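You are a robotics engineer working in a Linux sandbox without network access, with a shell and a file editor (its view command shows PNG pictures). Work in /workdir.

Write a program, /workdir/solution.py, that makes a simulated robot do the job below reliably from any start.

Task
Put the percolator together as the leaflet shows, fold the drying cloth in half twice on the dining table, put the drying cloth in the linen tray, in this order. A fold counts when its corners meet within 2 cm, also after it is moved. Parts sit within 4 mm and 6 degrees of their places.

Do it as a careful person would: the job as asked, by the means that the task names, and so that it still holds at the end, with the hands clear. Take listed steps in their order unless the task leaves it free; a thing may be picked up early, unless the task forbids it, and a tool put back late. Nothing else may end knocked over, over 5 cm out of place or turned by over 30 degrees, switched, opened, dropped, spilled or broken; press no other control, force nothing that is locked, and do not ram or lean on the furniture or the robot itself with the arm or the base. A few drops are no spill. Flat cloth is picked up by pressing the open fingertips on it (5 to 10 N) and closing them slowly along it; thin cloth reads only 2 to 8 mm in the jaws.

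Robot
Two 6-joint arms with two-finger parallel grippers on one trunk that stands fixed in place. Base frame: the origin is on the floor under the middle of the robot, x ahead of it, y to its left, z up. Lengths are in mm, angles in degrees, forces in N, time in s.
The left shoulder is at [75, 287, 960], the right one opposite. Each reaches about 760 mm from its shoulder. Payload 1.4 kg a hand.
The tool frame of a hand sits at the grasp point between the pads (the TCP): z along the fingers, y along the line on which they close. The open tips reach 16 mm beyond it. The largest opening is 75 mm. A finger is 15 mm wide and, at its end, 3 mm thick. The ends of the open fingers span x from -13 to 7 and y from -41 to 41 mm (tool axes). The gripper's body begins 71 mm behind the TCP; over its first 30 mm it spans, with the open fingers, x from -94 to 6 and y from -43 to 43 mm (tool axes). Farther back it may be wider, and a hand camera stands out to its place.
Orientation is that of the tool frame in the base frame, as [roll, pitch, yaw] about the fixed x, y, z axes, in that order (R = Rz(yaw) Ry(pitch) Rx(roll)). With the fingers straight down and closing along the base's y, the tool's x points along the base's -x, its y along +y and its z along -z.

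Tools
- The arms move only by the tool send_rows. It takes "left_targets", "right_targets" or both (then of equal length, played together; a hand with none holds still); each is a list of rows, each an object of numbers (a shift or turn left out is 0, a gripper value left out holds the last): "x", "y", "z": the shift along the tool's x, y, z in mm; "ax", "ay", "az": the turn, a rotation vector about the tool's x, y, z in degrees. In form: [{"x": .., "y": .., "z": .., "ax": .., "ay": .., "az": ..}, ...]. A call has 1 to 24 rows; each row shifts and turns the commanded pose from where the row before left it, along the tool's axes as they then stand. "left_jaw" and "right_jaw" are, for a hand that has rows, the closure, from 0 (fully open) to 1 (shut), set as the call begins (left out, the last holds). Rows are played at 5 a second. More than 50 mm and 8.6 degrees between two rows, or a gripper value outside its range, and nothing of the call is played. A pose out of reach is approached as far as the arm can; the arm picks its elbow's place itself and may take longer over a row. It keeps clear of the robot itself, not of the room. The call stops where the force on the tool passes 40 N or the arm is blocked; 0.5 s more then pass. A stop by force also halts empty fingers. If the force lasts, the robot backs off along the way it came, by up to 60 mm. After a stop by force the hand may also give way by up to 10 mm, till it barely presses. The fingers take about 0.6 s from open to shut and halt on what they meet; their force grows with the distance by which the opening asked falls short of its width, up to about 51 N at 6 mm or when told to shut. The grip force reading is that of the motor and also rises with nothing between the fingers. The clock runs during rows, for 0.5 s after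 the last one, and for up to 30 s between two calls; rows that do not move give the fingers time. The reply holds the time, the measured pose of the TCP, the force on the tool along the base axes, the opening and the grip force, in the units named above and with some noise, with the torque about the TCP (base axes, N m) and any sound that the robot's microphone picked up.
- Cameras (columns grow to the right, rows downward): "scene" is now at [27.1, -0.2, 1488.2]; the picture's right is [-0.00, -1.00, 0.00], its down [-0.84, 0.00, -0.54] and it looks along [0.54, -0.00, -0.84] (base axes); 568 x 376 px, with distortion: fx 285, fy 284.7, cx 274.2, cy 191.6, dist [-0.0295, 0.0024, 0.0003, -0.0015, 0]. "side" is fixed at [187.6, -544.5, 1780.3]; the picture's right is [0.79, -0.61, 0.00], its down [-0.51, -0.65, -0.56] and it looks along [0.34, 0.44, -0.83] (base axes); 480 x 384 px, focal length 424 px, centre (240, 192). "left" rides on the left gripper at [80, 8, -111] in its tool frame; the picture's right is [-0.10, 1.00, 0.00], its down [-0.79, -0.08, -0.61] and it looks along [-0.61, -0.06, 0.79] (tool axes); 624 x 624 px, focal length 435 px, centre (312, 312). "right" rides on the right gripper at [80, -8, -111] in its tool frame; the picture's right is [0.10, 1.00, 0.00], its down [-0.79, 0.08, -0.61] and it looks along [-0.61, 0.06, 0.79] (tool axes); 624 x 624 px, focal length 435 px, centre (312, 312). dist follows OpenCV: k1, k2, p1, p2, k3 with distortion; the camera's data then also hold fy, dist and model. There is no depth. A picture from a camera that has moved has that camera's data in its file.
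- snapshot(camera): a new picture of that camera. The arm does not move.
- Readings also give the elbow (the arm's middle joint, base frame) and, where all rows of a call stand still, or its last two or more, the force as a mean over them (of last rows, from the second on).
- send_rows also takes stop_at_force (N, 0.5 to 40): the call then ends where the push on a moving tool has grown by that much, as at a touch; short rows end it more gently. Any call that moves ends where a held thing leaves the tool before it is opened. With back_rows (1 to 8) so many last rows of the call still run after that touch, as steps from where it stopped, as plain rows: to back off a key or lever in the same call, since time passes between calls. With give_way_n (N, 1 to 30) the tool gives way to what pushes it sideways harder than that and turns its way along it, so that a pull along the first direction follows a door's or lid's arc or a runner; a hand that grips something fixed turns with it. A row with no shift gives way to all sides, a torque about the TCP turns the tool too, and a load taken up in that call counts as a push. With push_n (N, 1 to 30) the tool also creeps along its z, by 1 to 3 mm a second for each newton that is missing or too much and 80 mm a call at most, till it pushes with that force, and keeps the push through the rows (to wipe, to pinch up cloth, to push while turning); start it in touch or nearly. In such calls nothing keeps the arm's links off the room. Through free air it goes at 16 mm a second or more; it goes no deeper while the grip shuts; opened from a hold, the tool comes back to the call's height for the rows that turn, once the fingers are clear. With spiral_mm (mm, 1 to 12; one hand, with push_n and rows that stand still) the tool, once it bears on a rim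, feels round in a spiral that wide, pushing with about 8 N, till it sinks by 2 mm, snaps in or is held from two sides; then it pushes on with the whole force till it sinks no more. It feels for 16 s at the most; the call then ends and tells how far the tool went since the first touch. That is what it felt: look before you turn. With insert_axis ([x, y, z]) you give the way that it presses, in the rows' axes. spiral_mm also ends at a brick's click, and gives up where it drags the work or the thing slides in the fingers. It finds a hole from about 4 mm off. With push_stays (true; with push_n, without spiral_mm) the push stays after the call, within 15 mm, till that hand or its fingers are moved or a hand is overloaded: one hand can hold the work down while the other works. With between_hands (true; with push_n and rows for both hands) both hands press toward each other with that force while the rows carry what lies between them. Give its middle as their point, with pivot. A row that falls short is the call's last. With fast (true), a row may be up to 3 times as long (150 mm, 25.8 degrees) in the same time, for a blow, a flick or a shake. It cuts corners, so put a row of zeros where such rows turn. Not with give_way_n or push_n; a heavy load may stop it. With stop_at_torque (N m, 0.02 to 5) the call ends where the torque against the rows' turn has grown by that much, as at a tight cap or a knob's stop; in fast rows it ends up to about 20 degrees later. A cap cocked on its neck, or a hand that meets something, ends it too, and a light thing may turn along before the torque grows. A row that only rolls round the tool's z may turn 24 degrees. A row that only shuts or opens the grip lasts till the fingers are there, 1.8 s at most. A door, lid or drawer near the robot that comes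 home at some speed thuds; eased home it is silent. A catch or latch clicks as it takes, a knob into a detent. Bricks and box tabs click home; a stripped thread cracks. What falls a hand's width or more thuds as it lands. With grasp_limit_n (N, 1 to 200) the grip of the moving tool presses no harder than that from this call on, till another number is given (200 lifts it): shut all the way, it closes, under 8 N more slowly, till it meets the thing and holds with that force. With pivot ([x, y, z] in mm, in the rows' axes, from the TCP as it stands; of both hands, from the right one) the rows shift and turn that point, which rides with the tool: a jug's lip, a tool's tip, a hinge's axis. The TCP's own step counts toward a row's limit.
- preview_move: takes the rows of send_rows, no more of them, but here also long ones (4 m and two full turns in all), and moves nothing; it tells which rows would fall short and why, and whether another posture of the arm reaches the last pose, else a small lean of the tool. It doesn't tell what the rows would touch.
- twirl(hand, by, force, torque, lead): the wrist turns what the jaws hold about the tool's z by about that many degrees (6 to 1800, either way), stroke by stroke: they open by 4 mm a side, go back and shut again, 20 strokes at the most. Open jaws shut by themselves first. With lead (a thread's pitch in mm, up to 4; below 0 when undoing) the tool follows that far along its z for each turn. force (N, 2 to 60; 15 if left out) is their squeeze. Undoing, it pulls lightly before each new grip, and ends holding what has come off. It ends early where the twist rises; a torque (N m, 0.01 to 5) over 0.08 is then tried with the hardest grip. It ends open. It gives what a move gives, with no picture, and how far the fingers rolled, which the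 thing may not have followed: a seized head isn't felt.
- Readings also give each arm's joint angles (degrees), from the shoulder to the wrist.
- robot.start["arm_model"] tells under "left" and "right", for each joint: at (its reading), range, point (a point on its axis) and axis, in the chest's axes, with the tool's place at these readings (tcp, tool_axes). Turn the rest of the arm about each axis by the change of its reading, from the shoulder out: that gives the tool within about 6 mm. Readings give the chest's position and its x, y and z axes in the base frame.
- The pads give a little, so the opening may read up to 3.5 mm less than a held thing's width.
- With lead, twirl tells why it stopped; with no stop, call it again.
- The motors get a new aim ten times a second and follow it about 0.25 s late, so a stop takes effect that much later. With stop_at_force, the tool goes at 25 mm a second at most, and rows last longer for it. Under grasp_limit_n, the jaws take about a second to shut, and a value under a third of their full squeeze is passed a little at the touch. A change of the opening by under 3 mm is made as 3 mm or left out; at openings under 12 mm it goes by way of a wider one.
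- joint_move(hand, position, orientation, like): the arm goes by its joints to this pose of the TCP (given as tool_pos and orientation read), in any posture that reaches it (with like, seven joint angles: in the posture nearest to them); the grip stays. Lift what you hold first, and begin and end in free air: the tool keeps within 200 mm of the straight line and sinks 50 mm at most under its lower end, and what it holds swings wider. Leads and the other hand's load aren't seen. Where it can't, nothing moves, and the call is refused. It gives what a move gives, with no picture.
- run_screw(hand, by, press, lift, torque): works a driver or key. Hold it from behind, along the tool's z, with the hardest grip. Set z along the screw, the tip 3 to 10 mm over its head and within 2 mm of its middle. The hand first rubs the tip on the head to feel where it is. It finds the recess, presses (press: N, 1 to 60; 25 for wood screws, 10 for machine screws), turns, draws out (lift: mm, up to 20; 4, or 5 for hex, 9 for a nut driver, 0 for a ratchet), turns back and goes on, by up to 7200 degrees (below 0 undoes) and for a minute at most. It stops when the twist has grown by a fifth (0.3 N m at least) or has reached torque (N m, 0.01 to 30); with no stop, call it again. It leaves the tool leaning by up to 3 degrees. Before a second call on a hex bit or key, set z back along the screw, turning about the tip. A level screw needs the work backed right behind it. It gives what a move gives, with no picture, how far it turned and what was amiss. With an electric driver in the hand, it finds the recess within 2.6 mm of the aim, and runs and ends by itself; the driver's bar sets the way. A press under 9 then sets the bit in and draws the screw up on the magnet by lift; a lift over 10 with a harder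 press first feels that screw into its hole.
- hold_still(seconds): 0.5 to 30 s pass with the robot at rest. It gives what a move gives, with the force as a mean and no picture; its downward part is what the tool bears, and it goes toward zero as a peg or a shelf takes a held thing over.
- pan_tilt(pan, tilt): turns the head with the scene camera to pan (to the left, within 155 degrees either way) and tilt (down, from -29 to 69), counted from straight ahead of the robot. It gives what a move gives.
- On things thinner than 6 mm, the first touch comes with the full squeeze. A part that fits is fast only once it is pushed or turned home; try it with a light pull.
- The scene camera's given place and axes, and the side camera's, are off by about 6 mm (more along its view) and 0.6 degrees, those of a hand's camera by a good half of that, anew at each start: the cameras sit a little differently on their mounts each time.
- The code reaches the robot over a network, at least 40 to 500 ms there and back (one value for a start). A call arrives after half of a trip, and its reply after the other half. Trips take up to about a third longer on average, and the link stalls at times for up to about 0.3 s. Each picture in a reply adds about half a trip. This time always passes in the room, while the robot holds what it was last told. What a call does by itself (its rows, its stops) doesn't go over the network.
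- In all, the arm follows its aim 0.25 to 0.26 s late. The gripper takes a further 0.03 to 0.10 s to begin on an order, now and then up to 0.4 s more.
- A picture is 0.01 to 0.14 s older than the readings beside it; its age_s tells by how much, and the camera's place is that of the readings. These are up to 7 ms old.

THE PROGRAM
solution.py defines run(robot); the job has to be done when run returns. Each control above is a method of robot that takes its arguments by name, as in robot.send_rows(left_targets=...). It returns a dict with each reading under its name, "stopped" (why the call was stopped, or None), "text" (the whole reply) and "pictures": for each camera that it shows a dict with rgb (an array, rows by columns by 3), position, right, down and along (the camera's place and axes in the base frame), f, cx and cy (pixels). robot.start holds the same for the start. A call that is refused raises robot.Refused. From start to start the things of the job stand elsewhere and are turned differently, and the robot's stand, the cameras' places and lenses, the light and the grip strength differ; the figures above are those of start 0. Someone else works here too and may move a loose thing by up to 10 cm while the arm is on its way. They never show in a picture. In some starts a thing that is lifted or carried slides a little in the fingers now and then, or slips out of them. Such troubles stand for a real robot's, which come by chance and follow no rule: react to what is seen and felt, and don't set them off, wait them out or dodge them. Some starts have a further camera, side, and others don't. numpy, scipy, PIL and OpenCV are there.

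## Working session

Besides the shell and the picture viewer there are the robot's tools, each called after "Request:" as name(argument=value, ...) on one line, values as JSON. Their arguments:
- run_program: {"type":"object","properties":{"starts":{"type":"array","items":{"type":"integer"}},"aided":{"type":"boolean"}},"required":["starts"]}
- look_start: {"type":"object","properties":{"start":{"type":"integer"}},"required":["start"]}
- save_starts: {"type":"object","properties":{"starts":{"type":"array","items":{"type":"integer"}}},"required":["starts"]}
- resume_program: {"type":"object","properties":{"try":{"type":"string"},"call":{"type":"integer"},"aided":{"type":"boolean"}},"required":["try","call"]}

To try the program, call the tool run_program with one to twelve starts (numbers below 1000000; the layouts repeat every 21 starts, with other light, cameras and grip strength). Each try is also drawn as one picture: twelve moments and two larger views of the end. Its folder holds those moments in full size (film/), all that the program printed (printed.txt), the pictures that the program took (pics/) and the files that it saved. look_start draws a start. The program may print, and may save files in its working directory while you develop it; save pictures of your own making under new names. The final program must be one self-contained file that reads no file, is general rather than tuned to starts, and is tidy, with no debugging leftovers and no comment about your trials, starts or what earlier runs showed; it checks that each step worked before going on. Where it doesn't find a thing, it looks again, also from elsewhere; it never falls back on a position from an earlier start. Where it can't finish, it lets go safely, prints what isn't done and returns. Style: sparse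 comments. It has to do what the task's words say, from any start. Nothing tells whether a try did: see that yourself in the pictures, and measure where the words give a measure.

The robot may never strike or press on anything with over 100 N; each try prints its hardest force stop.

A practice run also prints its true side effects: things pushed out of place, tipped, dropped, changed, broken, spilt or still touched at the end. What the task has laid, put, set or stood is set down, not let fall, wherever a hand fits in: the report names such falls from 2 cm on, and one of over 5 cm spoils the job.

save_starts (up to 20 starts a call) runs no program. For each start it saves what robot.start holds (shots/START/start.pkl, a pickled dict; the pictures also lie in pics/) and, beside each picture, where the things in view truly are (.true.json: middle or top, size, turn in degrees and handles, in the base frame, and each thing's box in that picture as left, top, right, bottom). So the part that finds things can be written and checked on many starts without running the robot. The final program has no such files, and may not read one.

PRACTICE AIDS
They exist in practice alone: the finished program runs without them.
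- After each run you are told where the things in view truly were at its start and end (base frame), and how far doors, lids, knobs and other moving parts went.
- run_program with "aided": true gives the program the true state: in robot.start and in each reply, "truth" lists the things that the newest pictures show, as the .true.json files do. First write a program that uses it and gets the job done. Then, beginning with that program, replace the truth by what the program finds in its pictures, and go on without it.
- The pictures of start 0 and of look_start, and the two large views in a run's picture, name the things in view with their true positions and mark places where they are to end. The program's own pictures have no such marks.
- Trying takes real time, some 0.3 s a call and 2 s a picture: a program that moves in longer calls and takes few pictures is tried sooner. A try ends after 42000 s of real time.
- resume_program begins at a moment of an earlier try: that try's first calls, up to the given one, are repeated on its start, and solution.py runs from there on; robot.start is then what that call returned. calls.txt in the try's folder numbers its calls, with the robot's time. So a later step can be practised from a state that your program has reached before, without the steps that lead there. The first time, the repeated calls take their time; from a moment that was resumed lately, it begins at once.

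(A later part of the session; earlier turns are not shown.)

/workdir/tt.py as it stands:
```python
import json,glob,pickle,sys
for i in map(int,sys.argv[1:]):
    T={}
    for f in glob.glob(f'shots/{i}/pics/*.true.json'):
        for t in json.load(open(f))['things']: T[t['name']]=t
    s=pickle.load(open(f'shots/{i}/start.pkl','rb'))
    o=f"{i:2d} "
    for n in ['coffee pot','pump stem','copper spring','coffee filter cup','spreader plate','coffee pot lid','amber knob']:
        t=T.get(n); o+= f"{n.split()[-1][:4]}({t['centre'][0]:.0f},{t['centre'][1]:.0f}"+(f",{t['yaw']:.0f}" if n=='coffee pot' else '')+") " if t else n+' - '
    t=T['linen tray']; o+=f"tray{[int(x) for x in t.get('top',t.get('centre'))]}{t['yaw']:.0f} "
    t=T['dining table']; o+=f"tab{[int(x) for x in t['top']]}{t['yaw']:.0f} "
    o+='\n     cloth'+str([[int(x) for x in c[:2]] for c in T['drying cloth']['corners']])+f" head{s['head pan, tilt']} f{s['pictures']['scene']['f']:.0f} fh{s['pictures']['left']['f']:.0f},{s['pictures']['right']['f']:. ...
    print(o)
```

```bash
cd /workdir && cat dev/q2.py; ls runs/126_start36 | head -30; cat runs/126_start36/log.txt | cut -c1-200; python3 tt.py 15 6 18 | cut -c1-400
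```

```text
# ortho views: q2.py cols size x0 x1 y0 y1 run:call ...   (relative to L tip if x0 starts with 'r')
from lib import *
from lib import _load
import lib; lib.Aided=type('Aided',(Folder,),{})
def ortho(v,x0,x1,y0,y1,z=752,k=2):
    P=grid(np.arange(x1,x0,-1/k),np.arange(y1,y0,-1/k),[z])[:,:,0]; px=v.project(P)
    return np.uint8(sample(v.rgb,px,cv2.INTER_CUBIC)*v.shows(px,0)[...,None])[...,::-1].copy()
def call_of(run,tag,cam,nth=0):
    d=glob.glob(f'/workdir/runs/{run}')[0]; c=[int(l.split()[1]) for l in open(d+'/log.txt') if l.startswith('CORNERS') and ' '.join(l.split()[2:]).startswith(tag)][nth]
    for k in range(c,c-4,-1):
        if _load(f'{d}/s{k:03d}.pkl')[1]==cam: return k
if __name__=='__main__':
    cols,size,x0,x1,y0,y1=map(int,sys.argv[1:7]); ims=[]; labs=[]
    for a in sys.argv[7:]:
        run,tag,cam,*n=a.split(':'); j,v=at(run,call_of(run,tag,cam,*map(int,n)))
        if x0==x1: ims.append(v.rgb[::-1,::-1,::-1] if v.arm else v.rgb[...,::-1])
        else:
            o=j.left.tip(); ims.append(ortho(v,o[0]+x0,o[0]+x1,o[1]+y0,o[1]+y1))
        labs.append(a[4:])
    mont(ims,'/workdir/pics/m.png',cols,size,labs)
calls.txt
film
film.png
k21_flat.pkl
k59_turned.pkl
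log.txt
pics
printed.txt
s003.pkl
s005.pkl
s007.pkl
s009.pkl
s011.pkl
s013.pkl
s014.pkl
s015.pkl
s017.pkl
s019.pkl
s021.pkl
s024.pkl
s026.pkl
s029.pkl
s031.pkl
s032.pkl
s041.pkl
s042.pkl
s053.pkl
s059.pkl
solution.py
v014.jpg
PAR 15 {'fake': 1, 'stop': 2, 'tip': 40}
route 0 0 125.4 [20. 20.]
   t 3.0 l [ 188.8  520.5 1018.4] [-1.2  0.5 -1.6] [-0.5  0.2 -1. ] 75.1
   t 4.6 l [ 188.8  520.5 1018.4] [-1.2  0.5 -1.6] [-0.5 -0.5 -0.8] 75.1
calibrate left {'fingers': 0.9814815} [ 2.68  2.34 -0.13  0.    0.    0.  ]
   t 7.1 l [ 189.2  520.5 1019.9] [-0.8  0.5 -0.1] [-0.6 -0.6 -0.5] 24.1
calibrate left {'fingers': 0.9691358} [ 2.72  1.83 -0.15  0.    0.   -0.  ]
   t 9.2 l [ 189.2  520.5 1019.9] [-0.8  0.5 -0.1] [-0.2  0.3  0.6] 47.9
calibrate left {'fingers': 0.9876543} [ 2.5   1.84  0.05  0.    0.   -0.  ]
   t 11.1 r [ 174.  -534.  1009.4] [ 0.  -0.1  0. ] [-0.1 -0.7  0.6] 75.1
calibrate right {'fingers': 0.9298429} [ 1.94 -3.65 -5.2  -0.01  0.    0.  ]
   t 13.6 r [ 174.  -534.  1009.4] [ 0.  -0.1  0. ] [ 0.5 -0.1 -0.3] 24.1
calibrate right {'fingers': 0.8914697} [ 1.55 -3.82 -4.85 -0.01  0.   -0.  ]
   t 15.7 r [ 174.  -534.  1009.4] [ 0.  -0.1  0. ] [ 0.3 -0.3  0.6] 48.3
calibrate right {'fingers': 0.8538175} [ 1.43 -3.75 -4.82 -0.01  0.    0.  ]
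leaflet [618. -78. 750.] 0 0.93
tray [469. 292. 750.] -18 0.79 [469. 292.   0.]
tray fit {'tray': 0.69684446} [468.3  302.95  -0.32] [491.0, 305.0, 0.0] tilt 0
    candidate pot [ 414. -348.] 0.77 0.59
    candidate pot [ 322. -528.] 0.52 0.41
    candidate pot [ 366. -312.] 0.51 0.32
    candidate pot [ 670. -352.] 0.34 0.3
    candidate lid [ 410. -344.] 0.84 0.49
    candidate lid [ 538. -484.] 0.77 0.86
    candidate lid [ 358. -312.] 0.41 0.18
    candidate lid [ 506. -432.] 0.35 0.32
found lid scene [ 542.41 -491.83  750.  ]
    candidate cup [ 326. -508.] 0.78 0.77
    candidate cup [ 642. -360.] 0.65 0.43
    candidate cup [ 382. -336.] 0.55 0.26
    candidate cup [ 446. -404.] 0.44 0.4
found cup scene [ 323.51 -508.34  750.  ]
    candidate plate [ 262. -352.] 0.88 0.88
    candidate plate [558. 188.] 0.5 0.42
    candidate plate [482. 208.] 0.47 0.23
    candidate plate [394. 236.] 0.43 0.2
found plate scene [ 262.05 -352.12  750.  ]
    candidate stem [ 662. -368.] 0.69 0.94
    candidate stem [ 374. -348.] 0.51 0.43
    candidate stem [ 486. -424.] 0.49 0.45
    candidate stem [330. 100.] 0.45 0.49
found stem scene [ 664.83 -372.73  750.  ]
    candidate knob [ 274. -424.] 0.83 0.95
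    candidate knob [ 278. -284.] 0.49 0.58
    candidate knob [562. 176.] 0.46 0.5
found knob scene [ 275.23 -423.56  750.  ]
    candidate spring [ 282. -288.] 0.8 0.85
    candidate spring [ 410. -584.] 0.65 0.27
    candidate spring [ 378. -588.] 0.6 0.17
    candidate spring [ 318. -588.] 0.59 0.35
found spring scene [ 280.24 -286.14  750.  ]
  v14 scene 
leaflet [609. -78. 750.] 0 0.93
tray [469. 298. 750.] -18 0.8 [ 2.17 -1.65  0.  ]
tray fit {'tray': 0.581514} [466.03 299.19  -0.31] [491.0, 305.0, 0.0] tilt 0
    candidate pot [ 414. -356.] 0.77 0.68
    candidate pot [ 362. -324.] 0.5 0.33
found pot scene [ 415.87 -357.03  750.  ]
    candidate lid [ 542. -496.] 0.76 0.84
found lid scene [ 544.75 -498.53  750.  ]
    candidate cup [ 326. -512.] 0.78 0.73
    candidate cup [ 358. -320.] 0.34 0.36
found cup scene [ 324.63 -512.48  750.  ]
    candidate plate [ 262. -356.] 0.88 0.86
    candidate plate [558. 188.] 0.51 0.48
    candidate plate [478. 208.] 0.48 0.23
    candidate plate [382. 236.] 0.43 0.23
found plate scene [ 262.27 -354.44  750.  ]
    candidate stem [ 666. -372.] 0.7 0.91
    candidate stem [334. 100.] 0.45 0.54
    candidate stem [ 318. -220.] 0.42 0.38
    candidate stem [ 326. -148.] 0.35 0.41
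found stem scene [ 665.54 -374.38  750.  ]
    candidate knob [ 274. -424.] 0.84 1.0
    candidate knob [558. 172.] 0.5 0.74
found knob scene [ 275.11 -424.39  750.  ]
    candidate spring [ 282. -288.] 0.82 0.6
    candidate spring [ 418. -584.] 0.63 0.2
    candidate spring [ 314. -588.] 0.6 0.33
    candidate spring [ 378. -588.] 0.59 0.19
  v15 scene 
route 0 0 33.4 [20. 20.]
   t 21.4 r [ 385.  -353.7  934.8] [ 0.1 -0.8 -0.2] [0.7 0.1 0.4] 48.3
    candidate pot [ 438. -356.] 0.79 0.92
found pot right [ 438.86 -352.4   750.  ]
    candidate lid [ 566. -500.] 0.63 0.77
found lid right [ 577.32 -499.84  750.  ]
    candidate cup [ 354. -516.] 0.57 0.81
found cup right [ 347.31 -511.14  750.  ]
    candidate stem [ 698. -368.] 0.84 0.86
found stem right [ 696.07 -372.49  749.99]
    candidate spring [ 450. -584.] 0.78 0.23
  v17 right pot:1.00 lid:1.00 cup:1.00 stem:1.00
route 0 0 33.6 [20. 20.]
   t 24.4 r [ 258.1 -351.1  933.4] [ 1.8  2.  -1.6] [ 0.3  0.2 -0.5] 48.3
    candidate plate [ 286. -352.] 0.88 0.88
found plate right [ 283.35 -352.97  750.01]
    candidate knob [ 298. -424.] 0.81 0.84
found knob right [ 297.57 -423.28  750.  ]
    candidate spring [ 302. -284.] 0.83 0.73
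    candidate spring [ 302. -588.] 0.69 0.19
    candidate spring [ 282. -420.] 0.65 0.35
    candidate spring [ 374. -588.] 0.62 0.14
found spring right [ 301.96 -283.49  750.  ]
  v19 right pot:1.00 lid:0.88 cup:0.94 plate:1.00 knob:1.00 spring:1.00
leaflet [627. -72. 750.] 0 0.92
tray [478. 301. 750.] -18 0.79 [ 2.92 -1.75  0.  ]
tray fit {'tray': 0.7236299} [480.5  302.88  -0.3 ] [491.0, 305.0, 0.0] tilt 0
route 0 0 44.2 [20. 20.]
   t 27.9 r [ 192.6 -520.9 1020.4] [ 2.6 -0.9  0.4] [ 0.   0.8 -0.3] 48.3
leaflet [630. -72. 750.] 0 0.92
tray [478. 304. 750.] -18 0.79 [-2.5   1.12  0.  ]
tray fit {'tray': 0.7665747} [480.83 303.04  -0.3 ] [491.0, 305.0, 0.0] tilt 0
cloth 4402 446.2176513671875 -59.65669250488281 278.2596130371094 397.8985290527344 [444.07 -65.32   0.01]
KEEP flat call 21
   t 29.7 l [ 189.2  520.5 1019.9] [-0.8  0.5 -0.1] [0.3 0.2 1.1] 52.0 r [ 192.5 -520.3 1020.5] [ 2.6 -0.6  0.5] [ 1.   0.7 -0.9] 52.4
route 0 0 126.8 [20. 20.]
   t 35.3 l [479.6 -61.3 966.5] [ 2.  -0.5  2.5] [ 1.8 -2.6  0.8] 52.0
  cloth left 1.0 0.0 [445.52 -65.53] 0.4
  v24 left cloth:1.00
pinch left 156.0 0.0 -5.0 34.53 2.5
route 0 0 109.5 [20. 20.]
   t 40.9 l [444.9  90.5 892.8] [-2.  -1.5 -3.3] [ 0.9 -0.1 -0.2] 52.0
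  cloth left 0.98 0.0 [446.46 -65.34] 0.27
  v26 left cloth:0.98
pinch right 156.0 0.0 -5.0 13.06 2.5
route 0 2 1.3 [20. 20.]
   t 47.1 r [ 427.2 -222.9  910.2] [-4.7  0.4  1.7] [-0.9 -0.4  0.1] 52.4
   t 48.4 r [ 446.6 -217.4  897.2] [-3.1  2.6  1.2] [-1.4 -0.9 -0.1] 52.4
  cloth right 0.96 0.0 [446.8  -64.15] 0.27
  v29 right cloth:0.96
   t 51.6 l [450.3  91.6 785.1] [ 1.7 -1.7  1.4] [-0.4 -0.8 -0.3] 52.0 r [ 449.6 -218.2  785.8] [-0.5  0.5  1.9] [-0.1  0.4  0.7] 52.4
  cloth left 1.0 0.0 [446.99 -64.16] 0.24
  v31 left cloth:1.00
  cloth right 1.0 0.0 [447.14 -63.84] 0.28
  v32 right cloth:1.00
   t 53.6 l [446.6  92.4 783.5] [ 0.1 -1.7  0.6] [-1.   0.1  0.4] 52.0
   t 54.7 l [449.   93.6 783.8] [ 0.2 -1.5  0.5] [-0.2  0.5  0.3] 52.0
   t 55.7 r [ 450.7 -219.1  784. ] [-0.2 -0.3  1.9] [-0.4 -0.4  0.3] 52.4
   t 58.0 l [447.7  95.1 763.1] [ 25.4 -17.8  32.3] [-0.8 -0.2 10.7] 52.0 r [ 451.8 -217.6  766.1] [18.4 -1.2 29.4] [-0.5 -0.1 10.7] 52.4
pressed [ 1.11  1.55 -2.83] 10.7 tilt 0.6 [3.7  0.96 0.14] 10.7 tilt 0.7
   t 59.4 l [447.8  94.4 763.2] [ 25.5 -18.6  32.4] [ 0.  -0.3 11. ] 44.2 r [ 451.5 -217.8  766.1] [18.1 -1.4 29.4] [ 0.6  0.7 12.8] 34.7
   t 60.9 l [447.7  94.4 763.1] [ 25.5 -18.6  32.3] [ 0.1  0.9 11.6] 34.3 r [ 451.4 -218.1  766.1] [18.  -1.7 29.4] [ 0.   1.2 12.8] 20.4
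   t 62.5 l [448.   94.2 763.1] [ 25.7 -18.7  32.3] [ 0.4  0.  10.9] 20.1 r [ 451.4 -218.1  766.1] [18.  -1.7 29.4] [-0.4  0.7 11.8] 20.4
   t 65.2 l [447.3  93.8 763.1] [ 25.  -19.1  32.3] [-0.3  0.1 10.6] 2.0 r [ 450.7 -217.7  765.9] [17.3 -1.3 29.2] [-1.3  0.  12.2] 2.0
pinched [-1.82  0.14 -2.79] 2.0 [ 0.12  0.8  -0.06] 2.0
CORNERS 42 pinched spread 471 O [ 562. -266.    1.] rel [[-238, -3, 0], [3, 402, 0], [-235, 400, 0]] 43 [-238, -2, 0] L [448.  93.  -3.] 2.0 R [ 450. -219.   -0.] 2.0
flanks [120.94 114.06 118.71 116.29] -5.48
   t 67.4 l [445.4  95.4 796.6] [-1.2 -2.6 -4.5] [-1.7 -0.6  0.8] 2.0 r [ 448.5 -219.5  797.1] [ 0.4  1.1 -3.9] [-0.3  0.3  0.2] 2.0
   t 69.3 l [446.1  94.5 902.7] [-0.5 -3.5 -3.2] [-3.1  0.6 -0.6] 2.0 r [ 450.5 -219.1  900.7] [ 2.5  1.5 -5.3] [-0.2 -0.9 -2.2] 2.0
   t 70.8 l [514.1 114.2 907.7] [-1.1 -1.9  1.9] [-1.5  0.4 -0.3] 2.0 r [ 515.5 -198.4  905.4] [ 0.4  4.2 -0.5] [-0.8 -0.3 -0.3] 2.0
   t 72.5 l [445.3 112.4 870.2] [ 0.1 -3.7 -0.7] [ 0.3 -0.1  0.6] 2.0 r [ 447.1 -200.7  867.1] [ 2.   1.9 -3.8] [ 1.1  1.  -0.4] 2.0
   t 74.6 l [348.1 112.1 774.9] [ 2.8 -4.   0.1] [ 0.1 -1.5  0.7] 2.0 r [ 346.7 -202.6  778.4] [ 1.5 -0.1  3.6] [0.1 1.1 3.4] 2.4
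   t 75.7 l [347.7 112.1 772.3] [ 2.4 -4.   0.6] [-0.7 -0.9  1.6] 2.0 r [ 345.9 -203.2  777.4] [ 0.7 -0.7  5.6] [-0.2  0.4  4.2] 2.4
   t 77.8 r [ 337.8 -201.7  774. ] [2.1 1.4 0.7] [0.6 0.4 0.7] 2.0
   t 79.7 r [ 337.4 -203.3  773.3] [ 1.6 -0.2  0. ] [ 0.3 -0.2  0.3] 19.0
   t 81.1 r [ 304.8 -200.1  812. ] [ 0.1 -0.6 -0.3] [ 0.4  0.4 -0.2] 19.0
route 1 0 12.9 [20. 20.]
   t 85.1 r [ 248.6 -451.4 1000.5] [-1.4  0.   0.5] [-0.8 -0.1 -0.1] 19.0
CORNERS 53 strip spread 406 O [ 461. -249.    1.] rel [[-10, -5, 0], [10, 401, 2], [7, 396, 0]] 43 [-3, -5, -2] L [348. 112.   7.] 2.0 R [ 251. -451.  235.] 19.0
   t 87.0 l [357.2 113.8 863.5] [-1.1  0.3 -2.6] [ 0.   0.9 -1. ] 2.0
   t 89.7 l [389.9 113.3 941.9] [0.5 0.9 1. ] [-1.2  0.3 -0.3] 2.0
   t 92.6 l [418.4  90.8 946.6] [ 0.2 -0.4  0.6] [ 1.1 -1.2  0. ] 2.0
   t 94.8 l [432.7  70.  936.3] [-0.1 -0.6 -4.7] [ 1.2 -0.3 -0.4] 2.0
   t 96.3 l [432.5  75.8 944.9] [-1.3 -0.3 -3.6] [ 0.7 -0.3  0. ] 2.0
flap [ 436.74 -128.05  750.  ] -6.0 0.88
  v59 scene cloth:0.63
CORNERS 59 turned spread 150 O [ 433. -131.    2.] rel [[-11, -4, -1], [3, 124, 76], [4, 117, 77]] 43 [1, -7, 1] L [432.  72. 179.] 2.0 R [ 251. -452.  235.] 19.0
lying [ 434.87 -130.95  750.  ] 83.08 hang [   5.32  -82.81 -100.94]
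KEEP turned call 59
15 pot(435,-353,12) stem(692,-374) spri(301,-282) cup(345,-510) plat(282,-351) lid(573,-501) knob(295,-421) tray[491, 305, 765]-108 tab[521, -70, 750]-90 
     cloth[[596, 142], [314, 140], [312, -263], [593, -261]] head[-6.5, 61.9] f273 fh435,435 [  20.7   -7.6 1482.2] []
 6 pot(487,-236,3) stem(512,-406) spri(496,-329) cup(375,-390) plat(342,-212) lid(645,-381) knob(322,-305) tray[556, 380, 757]-96 tab[571, 30, 750]-90 
     cloth[[617, 237], [335, 239], [326, -164], [608, -166]] head[-1.5, 55.0] f284 fh435,435 [  29.4   -2.  1490.8] []
18 pot(437,-325,0) stem(499,-453) spri(386,-228) cup(295,-472) plat(260,-292) lid(645,-385) knob(284,-394) tray[509, 374, 757]-81 tab[521, -20, 750]-90 
     cloth[[320, 196], [299, -206], [580, -217], [602, 185]] head[-2.9, 61.4] f256 fh435,435 [  21.7   -3.4 1482.7] []
```

```bash
cd /workdir && cat dev/src/f_assemble.py
```

```text
# Per part: the height of the fingertips on it and its width there; the heights of its foot over the table where it
# meets what takes it and where it is seated; what takes it, and its play there.
Step = namedtuple("Step", "grip width entry seat taker play")
STEPS = {
    "stem": Step(106.0, 9.6, 115.0, 4.0, "pot", 1.7),
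    "spring": Step(6.0, 17.2, 135.0, 55.0, "stem", 0.7),
    "cup": Step(27.0, 58.0, 135.0, 75.0, "stem", 0.35),
    "plate": Step(5.5, 22.0, 135.0, 115.0, "stem", 0.35),
    "lid": Step(35.0, 29.0, 115.0, 108.0, "pot", 1.2),
    "knob": Step(10.5, 29.7, 153.6, 145.4, "lid", 0.5),
}
PITCHES = np.arange(0.0, 61.0, 5.0)
SWINGS = np.arange(-100.0, 101.0, 10.0)
RIM_GAP = 46.0


def grip_place(name, foot, R):
    return foot + (STEPS[name].grip + 0.35 * jaw_gap(STEPS[name].width) * np.abs(R[..., 2:, 1])) * UP - 15 * R[..., 2]


def rim_place(spot, R, distance):
    """The TCP's place on its way to an upturned plate: first down, then level, so that one finger goes under the rim."""
    back, rise = (np.interp(distance, [0, 16, 42], values) for values in ([6, 32, 32], [24.5, 24.5, 65]))
    return spot + rise * UP - back * level(heading(R[..., 2])) - 16 * R[..., 2]


def jaw_gap(width):
    return min(width + 20, 75)


def unrest(fall, tilt):
    """What it costs to let go of a toppled part at this tilt: upright is best, on its side will do."""
    return np.minimum(25 * np.square(tilt / fall.safe), 70 + 25 * np.square((np.abs(tilt) - fall.rests[0]) / fall.safe))


def least_unrest(fall, leans):
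    """The same for the best pitch of a hand that leans by so much against the part's axis."""
    return unrest(fall, leans[..., None] - np.arange(-35, 51, 5)).min(-1)


def held_pitch(part):
    return np.abs(PITCHES - np.arccos(-part.frame[2, 2]) / DEG).argmin()


class Assembler(Finder):
    """Stacks the parts in the pot with the right hand."""

    def effort(self, p, R, width, wanted, skip=(), table=4):
        """What it costs the right arm to pass through poses that follow each other along the first axis."""
        arm = self.right
        q, miss = arm.solve(p, R)
        gap = self.room.clearance(arm, q, width, skip, load=False, table=table).min(0)
        cramped = np.maximum(6 - np.minimum(q - arm.limits[0], arm.limits[1] - q).min((0, -1)) / DEG, 0)
        stretched = np.interp(q[..., 2].min(0) / DEG, [14, 22, 28, 45], [80, 16, 4, 0])
        return 40 * np.square(np.maximum(1 - gap / wanted, 0)) + 100 * (gap < 2) + 200 * (miss.max(0) > 0.5) + 1.5 * cramped + stretched

    def stances(self, name, foot, lifts, width, wanted, skip, lean=0.0):
        """For every pitch: the cost and the tool axes of the best stance to hold a part on a plumb line over foot."""
        yaws = heading(foot - self.right.base) + SWINGS
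        R = rot(level(yaws) * lean * DEG) @ facing(yaws, PITCHES[:, None])
        p = grip_place(name, foot + np.reshape(lifts, (-1, 1, 1, 1)) * UP, R)
        cost = self.effort(p, R, width, wanted, skip, 20) + 0.05 * np.abs(SWINGS) + 0.4 * abs(lean)
        return cost.min(1), R[np.arange(len(PITCHES)), cost.argmin(1)]

    def pick_stances(self, part, foot, leans=(0,)):
        skip = self.stack() + [part] if foot[2] > TABLE + 20 else [part]
        costs, axes = (np.array(column) for column in zip(*(
            self.stances(part.name, foot, (0, 15, 40), jaw_gap(STEPS[part.name].width), 14, skip, lean) for lean in leans)))
        return costs.min(0), axes[costs.argmin(0), np.arange(len(PITCHES))]

    def fit_stances(self, part):
        _, width, entry, seat, _, _ = STEPS[part.name]
        lifts = (seat + 12 * (part.name == "spring"), entry, max(entry, 135) + 22)
        return self.stances(part.name, self.parts["pot"].at(), lifts, width + 5, 6, [part] + [p for p in self.stack() if p.seated])

    def plan(self, part):
        """Tool axes for taking the part and for putting it, and the spot for a change of grip where one is needed."""
        pick_cost, pick_R = self.pick_stances(part, part.at(), (0, -12, 12, -24, 24) if part.name == "spring" else (0,))
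        fit_cost, fit_R = self.fit_stances(part)
        fit_cost = fit_cost + 0.25 * np.abs(PITCHES - 10)
        k = (pick_cost + fit_cost).argmin()
        best = pick_cost[k] + fit_cost[k] - 20, pick_R[k], fit_R[k], None
        LOG("plan", PITCHES[k], pick_cost[k], fit_cost[k])  #D
        if pick_cost[k] + fit_cost[k] > (pick_cost + 0.1 * PITCHES).min() + fit_cost.min() + 20:
            for spot in self.free_spots(part):
                spot_cost, spot_R = self.pick_stances(part, spot)
                costs = pick_cost + spot_cost + 0.1 * PITCHES + (spot_cost + fit_cost).min()
                k = costs.argmin()
                if costs[k] < best[0]:
                    best = costs[k], pick_R[k], spot_R[k], spot
                    LOG("plan staged", PITCHES[k], pick_cost[k], spot_cost[k], costs[k], spot)  #D
        if best[0] > 190:
            raise Trouble(f"the {part.name} is out of reach")
        return best[1:]

    def free_spots(self, part, count=8):
        """Bare spots of the table, between the places where things have stood."""
        spots = np.array([a + t * (b - a) for a, b in itertools.permutations(self.first_places, 2) for t in (0, 0.2, 0.4)])
        cloth = np.vstack([self.scene.cloth()[::5], [0, 0, 0]])
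        room = np.minimum(self.room.distance(spots + 15 * UP, [part]), norm(spots[:, None] - cloth).min(1) + 30)
        merit = np.minimum(room - part.shape.radius, 70) - 0.3 * np.abs(norm((spots - self.right.base)[:, :2]) - 430).clip(70)
        merit[room < part.shape.radius + 25] = -np.inf
        for _ in range(count):
            if merit.max() > -np.inf:
                spot = spots[merit.argmax()]
                merit[norm(spots - spot) < 35] = -np.inf
                yield spot

    def sight(self, part):
        """Look at a part that is about to be taken, which must still be where it was."""
        before = part.at()
        part.loosen(1.5)
        self.scan(self.view("right"), part)
        part.sure = part.sure and norm(part.at() - before) < 15
        if not part.sure:
            raise Trouble(f"the {part.name} is not where it was")

    def grasp(self, part, R, opening, width, place, **options):
        """Come at a part by the places that a function gives for each distance from it, and shut the jaws on it."""
        arm = self.right
        self.jaws(arm, opening)
        self.travel(arm, place(42), R)
        for distance in (16, 0):
            self.sight(part)
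            if self.glide(arm, place(distance), R, 12, **options):
                part.sure = False
                raise Trouble(f"the hand met something on its way to the {part.name}")
        self.sight(part)
        self.settle(arm, place(0), R, **options)
        LOG("miss", (arm.pose()[0] - place(0)) @ rot(UP * heading(R[:, 1]) * DEG - UP * np.pi / 2))  #D
        if norm(arm.pose()[0] - place(0)) > 8:
            raise Trouble(f"the hand does not get to the {part.name}")
        self.jaws(arm, 0, rest=8, grasp_limit_n=25)
        LOG("width", arm.width, self.reply["right_grip_force"])  #D
        if not max(width - 4.5, 1) < arm.width < width + 2:
            part.sure = False
            raise Trouble(f"the jaws missed the {part.name}")

    def pick(self, part, R, width, place, **options):
        arm = self.right
        self.grasp(part, R, jaw_gap(width), width, place, **options)
        part.attach(arm)
        arm.load = part
        self.nudge(arm, 30 * UP, step=12)
        self.check(part, first=True)

    def check(self, part, first=False):
        """Measure how the part sits in the hand; tells whether the pot is where it was."""
        arm, belief = self.right, self.belief
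        if arm.width < STEPS[part.name].width - 6:
            raise Trouble(f"the {part.name} slipped out")
        view, saved = self.view("right"), belief.save()
        tilts = np.array([0.7, 1] if part.name in ("spring", "knob") else [1.5, 3]) * DEG
        for slid, spread in enumerate(([1 if first else 0.5, 0.7, 0.8, *tilts], [1.5, 1, 5, *(3 * tilts)])):
            belief.reset(part.name, part.hold, spread)
            match, hold = track(view, [part], self.covers(view))[part.name], belief[part.name].copy()
            belief.restore(saved)
            belief.reset(part.name, hold, np.zeros(5))
            if match is None or match > 0.6:
                break
        if (first or slid) and (match or 0) > MATCH:
            if slid: LOG("SLID", part.hold, hold)  #D
            part.hold = hold
        matches = self.follow_stack(view)
        SHOW(self, view, self.stack() + [part], dict(matches, **{part.name: match}))  #D
        LOG("   off", *self.offset(part), "tilt", part.pose()[1][:2, 2] / DEG, "F", arm.force[2], "hand", hold[:3], hold[3:] / DEG)  #D
        return (matches["pot"] or 0) > MATCH

    def follow_stack(self, view):
        """Fit the pot and the parts in it, which may have shifted within their play."""
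        for spread in (0.3, 4.0):
            self.belief.loosen(["pot"], [spread, spread, 0, 0, 0])
            for part in (part for part in self.stack() if part.seated):
                step, shift = STEPS[part.name], 0.7 * self.belief[part.name][:2]
                part.put(np.r_[shift, step.seat - (STEPS[step.taker].seat if step.taker in STEPS else 0)], step.play, part.carrier)
            matches = self.follow(view, self.stack())
            if matches["pot"] is None or matches["pot"] > MATCH:
                break
        return matches

    def goal(self, part, height):
        """Where on the axis of what takes this part its foot would be at this height over the table."""
        p, R = self.parts[STEPS[part.name].taker].pose()
        return p + R[:, 2] * (TABLE + height - p[2])

    def offset(self, part):
        foot = part.at()
        return (foot - self.goal(part, foot[2] - TABLE))[:2], foot[2] - TABLE

    def steer(self, part, place, hop=True, **options):
        """Bring the held part's foot to a place, upright. A hop leaves the joints' friction alike each time."""
        (foot, R), (tool, tool_R) = part.pose(), self.right.pose()
        turn = np.cross(R[:, 2], UP)
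        turn *= hop and norm(turn) > 0.8 * DEG
        via = [7 * UP + 3 * tool_R[:, 1], 3 * UP, 1 * UP] if hop else []
        return self.nudge(self.right, place + rot(turn) @ (tool - foot) - tool, turn, 12, via, rest=2, **options)

    def insert(self, part, bias):
        """Line the part up just over its seat's mouth and lower it; tells whether it went in."""
        entry, arm = STEPS[part.name].entry, self.right
        for k in range(6):
            self.steer(part, self.goal(part, entry + 2.5 + 3 * (k == 0)) + bias)
            self.check(part)
            offset, height = self.offset(part)
            if norm(offset - bias[:2]) < (0.4 if part.name == "knob" else 0.7) and height < entry + 6:
                break
        self.nudge(arm, (entry - 7 - height) * UP, step=2.5, rest=2)
        self.check(part)
        return self.offset(part)[1] < entry - 3.5

    def lower(self, part, seat):
        """Lower the held part till it bears; gives the height that it has reached."""
        height, stalls = self.offset(part)[1], 0
        while height > seat + 0.3 and stalls < 2:
            target = max(seat - 2.5, height - 25)
            centred = part.name in ("stem", "cup", "lid") and seat > 0 and height < 118 and not stalls
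            place = self.parts["pot"].at() if centred else part.at()
            self.steer(part, np.r_[place[:2], TABLE + target], hop=False, stop_at_force=12)
            self.check(part)
            height, before = self.offset(part)[1], height
            stalls += before - height < 1 or height < seat + 1.5
        return height

    def centre(self, cup):
        """By its tube, the cup draws the stem to the middle of the pot."""
        self.lower(cup, STEPS["cup"].seat + 11)
        for _ in range(4):
            shift = (self.parts["pot"].at() - cup.at()) * [1, 1, 0]
            if norm(shift) > 1.2:
                self.nudge(self.right, shift, rest=2)
                self.check(cup)

    def let_go(self, part, rise):
        self.jaws(self.right, min(STEPS[part.name].width + 7, 75), rest=5)
        self.right.load = None
        part.put(part.at() * [1, 1, 0] + TABLE * UP, 1.5)
        self.nudge(self.right, rise * UP, step=15)

    def set_down(self, part, spot, R):
        arm = self.right
        self.travel(arm, grip_place(part.name, spot + 25 * UP, R), R)
        self.check(part)
        self.steer(part, spot + 12 * UP)
        self.lower(part, 0.0)
        self.let_go(part, 42)

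    def fit(self, part, R):
        arm, entry, seat = self.right, STEPS[part.name].entry, STEPS[part.name].seat
        for attempt in range(3):
            height = entry + 22 if part.name == "stem" else max(entry, 135) + 22
            self.travel(arm, grip_place(part.name, self.parts["pot"].at(height - 6 * attempt), R), R)
            if self.check(part):
                break
            LOG("POT LOST")  #D
            self.locate(self.parts["pot"])
            cost, R = (column[held_pitch(part)] for column in self.fit_stances(part))
            if cost > 60 or attempt == 2:
                raise Trouble("the pot is not where it was")
        ahead, aside = np.cross(R[:, 1], UP), R[:, 1]
        for x, y in ((0, 0), (0, 0), (1, 0), (-1, 0), (0, 1), (0, -1), (2, 0), (-2, 0), (1, 1), (-1, -1), (1, -1), (-1, 1), (3, 0), (-3, 0)):
            LOG("try", x, y)  #D
            if self.insert(part, (0.7 if part.name == "knob" else 1.3) * (x * ahead + y * aside)):
                if part.name == "cup":
                    self.centre(part)
                if self.lower(part, seat + 13 * (part.name == "spring")) < seat + (18 if part.name == "spring" else 3):
                    self.let_go(part, max(entry - seat + 25, 40))
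                    return self.confirm(part)
            self.nudge(arm, (entry + 3 - self.offset(part)[1] + np.clip(arm.p[2] - arm.aim[0][2], 0, 20)) * UP, step=12)
            self.check(part)
        raise Trouble(f"the {part.name} does not go in")

    def confirm(self, part, fallen=False):
        """Look whether a part that was let go is on its seat."""
        part.put(np.zeros(3), 1, self.parts[STEPS[part.name].taker])
        for swing in (None, 30, -30):
            view = self.view("right") if swing is None else self.lookout(self.right, part.at(), swing, 130)
            matches = self.follow_stack(view)
            SHOW(self, view, self.stack(), matches)  #D
            if (matches[part.name] or 0) > MATCH or not (fallen or self.in_plain_sight(view, part)):
                return
        part.put(part.at() * [1, 1, 0] + TABLE * UP, 20)
        part.known = part.sure = False
        raise Trouble(f"the {part.name} has not stayed in its place")

    def take_toppled(self, part):
        """Take a toppled part across its axis, leaning toward its foot so that the hand can turn it upright."""
        fall, p = FALLS[part.name], part.spot()
        swing = (heading(part.pose()[1][:, 2]) - heading(p - self.right.base) + 90) % 180 - 90
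        self.search(self.lookout(self.right, p, swing, 140), part)
        if not part.toppled:
            raise Trouble(f"the {part.name} is standing after all")
        rolls, leans = grid(np.arange(0, 360, 15), np.arange(-180, 180, 5)).reshape(-1, 2).T
        R = part.pose()[1] @ facing(rolls, leans)
        downward = (R[:, 2, 2] < -0.45) & (np.abs(R[:, 2, 1]) < 0.55)
        R, leans = R[downward], leans[downward]
        effort = self.effort(part.at(fall.grip) - np.reshape([11, 27, 53], (3, 1, 1)) * R[..., 2], R, jaw_gap(fall.width), 6)
        k = (effort + 20 * np.abs(R[:, 2, 1]) + least_unrest(fall, leans)).argmin()
        LOG("toppled", "swing", swing, "effort", effort[k], "lean", leans[k], "roll", np.arcsin(R[k, 2, 1]) / DEG)  #D
        if effort[k] > 300:
            raise Trouble(f"the toppled {part.name} is out of reach")
        self.pick(part, R[k], fall.width, lambda back: part.at(fall.grip) - (11 + back) * R[k, :, 2], stop_at_force=12)

    def stand_up(self, part):
        """Set a toppled part down as near upright as the hand allows, or else on its side where it can be taken better."""
        arm, fall, choices = self.right, FALLS[part.name], []
        pitches, (tool, tool_R) = np.arange(-40.0, 71.0, 5.0), arm.pose()
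        axis, behind = part.pose()[1][:, 2] @ tool_R, (tool - part.at(fall.grip)) @ tool_R
        tilts = pitches - np.arctan2(-axis[0], -axis[2]) / DEG
        again = (np.abs(tilts[:, None]) > 45) * least_unrest(fall, pitches - np.sign(tilts[:, None]) * fall.rests[0])
        for spot in self.free_spots(part, 6):
            R = facing(heading(spot - arm.base) + SWINGS[:, None], pitches)
            p = spot + part.shape.depth(np.cos(tilts * DEG), fall.grip)[:, None] * UP + R @ behind
            effort = self.effort(p + np.reshape([0, 30], (2, 1, 1, 1)) * UP, R, jaw_gap(fall.width), 8)
            cost = effort + unrest(fall, tilts) + 0.5 * (effort[:, None] + again).min(-1)
            k = np.unravel_index(cost.argmin(), cost.shape)
            choices.append((cost[k], spot, p[k], R[k]))
            LOG("  spot", spot[:2], cost[k], effort[k], "swing", SWINGS[k[0]], "pitch", pitches[k[1]], "tilt", tilts[k[1]])  #D
        cost, spot, p, R = min(choices, key=lambda choice: choice[0], default=[np.inf] * 4)
        if cost > 200:
            raise Trouble(f"there is no room to set the {part.name} down")
        LOG("stand up", cost, spot, "tilt", np.arccos(R[2] @ axis) / DEG)  #D
        self.travel(arm, p + 25 * UP, R)
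        self.check(part)
        if not self.glide(arm, p + 6 * UP, R, 10):
            self.settle(arm, p, R, within=1.5, stop_at_force=8)
        self.jaws(arm, jaw_gap(fall.width), rest=6)
        arm.load, part.sure = None, False
        part.put(spot, 10)
        self.nudge(arm, -45 * R[:, 2], step=15)

    def rim_stance(self, spot, spin, skip):
        """The cost and the tool axes of the best stance in which the jaws, one over the other, meet a plate at this spot."""
        R = facing(heading(spot - self.right.base) + SWINGS, 60, spin)
        cost = self.effort(np.array([rim_place(spot, R, distance) for distance in (0, 16, 42)]), R, RIM_GAP, 10, skip, 20)
        return cost.min(), R[(cost + 0.05 * np.abs(SWINGS)).argmin()]

    def turn_over(self, part):
        """Pinch the upturned plate's rim by its faces, roll the hand over and lay the plate down again."""
        arm, choices = self.right, []
        for spin in (-90, 90):
            take_cost, take_R = self.rim_stance(part.spot(), spin, [part])
            for spot in self.free_spots(part, 5):
                put_cost, put_R = self.rim_stance(spot, -spin, [part])
                choices.append((take_cost + put_cost, take_R, put_R, spot))
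        cost, take_R, put_R, spot = min(choices, key=lambda choice: choice[0], default=[np.inf] * 4)
        LOG("toppled plate", [round(c[0]) for c in choices], spot, heading(take_R[:, 2]), heading(put_R[:, 2]))  #D
        if cost > 190:
            raise Trouble(f"the upturned {part.name} is out of reach")
        self.grasp(part, take_R, RIM_GAP, FALLS[part.name].width, lambda back: rim_place(part.spot(), take_R, back), stop_at_force=12)
        part.clamp(arm)
        arm.load = part
        self.nudge(arm, 45 * UP, step=12)
        self.travel(arm, rim_place(spot, put_R, 0) + 30 * UP, put_R)
        self.settle(arm, rim_place(spot, put_R, 0), put_R, within=1.5, stop_at_force=8)
        for width in (18, 32, RIM_GAP):
            self.jaws(arm, width, rest=2)
        arm.load, part.sure = None, False
        part.put(spot, 10)
        for distance in (16, 42):
            self.glide(arm, rim_place(spot, put_R, distance), put_R, 10)

    def mount(self, part):
        """Take a part to its seat, or to a spot where it can be taken better."""
        for thing in (self.parts["pot"], part):
            if not thing.sure:
                self.locate(thing)
        if part.toppled and part.name == "plate":
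            return self.turn_over(part)
        if part.toppled:
            self.take_toppled(part)
            return self.stand_up(part)
        pick_R, put_R, spot = self.plan(part)
        self.pick(part, pick_R, STEPS[part.name].width, lambda lift: grip_place(part.name, part.at() + lift * UP, pick_R))
        if PAR("drop", "") and part.name in PAR("drop", ""): DROP(self, part)  #D
        if spot is None:
            self.fit(part, put_R)
        else:
            self.set_down(part, spot, put_R)

    def recover(self, part):
        """After a mishap: rise clear, and end with an empty hand."""
        arm = self.right
        arm.doubt()
        part.upset = part.upset or bool(arm.load) or not part.known
        slipped = arm.load and arm.width < STEPS[part.name].width - 6
        if slipped:
            arm.load, part.sure = None, False
            part.put(part.at() * [1, 1, 0] + TABLE * UP, 20)
        elif not arm.load:
            self.jaws(arm, max(arm.width, jaw_gap(STEPS[part.name].width)))
        self.nudge(arm, np.clip(TABLE + 180 - arm.pose()[0][2], 10, 110) * UP, step=15)
        if slipped:
            self.jaws(arm, 75)
            if norm(part.at() - self.parts["pot"].at()) < 15:
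                with contextlib.suppress(Trouble):
                    self.confirm(part, fallen=True)
        if arm.load and part.toppled:
            self.stand_up(part)
        elif arm.load:
            self.locate(self.parts["pot"])
            k = held_pitch(part)
            choices = [(cost[k], R[k], spot) for spot in self.free_spots(part, 4) for cost, R in [self.pick_stances(part, spot)]]
            if choices:
                _, R, spot = min(choices, key=lambda choice: choice[0])
                self.set_down(part, spot, R)

    def assemble(self):
        for part in (self.parts[name] for name in STEPS):
            for _ in range(10):
                if not part.seated:
                    KEEP(self, part.name)  #D
                    try:
                        self.mount(part)
                    except Trouble as trouble:
                        LOG("TROUBLE", trouble)  #D
                        self.recover(part)
            if not part.seated:
                raise Trouble(f"the {part.name} is not in its place")
            LOG("SEATED", part.name, part.at() - self.parts["pot"].at(), TRUE(part.name, "pot"))  #D
```

```bash
cd /workdir && python3 dev/q2.py 4 380 -180 60 -260 -60 126_start36:turned:scene 126_start15:turned:scene 126_start57:turned:scene 126_start78:turned:scene 126_start99:turned:scene 126_start6:turned:scene 126_start18:turned:scene 126_start2:turned:scene; ls runs/126_start36/film
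```

```text
00_0s.png
01_14s.png
02_16s.png
03_24s.png
04_35s.png
05_41s.png
06_52s.png
07_58s.png
08_71s.png
09_85s.png
10_93s.png
11_97s.png
```

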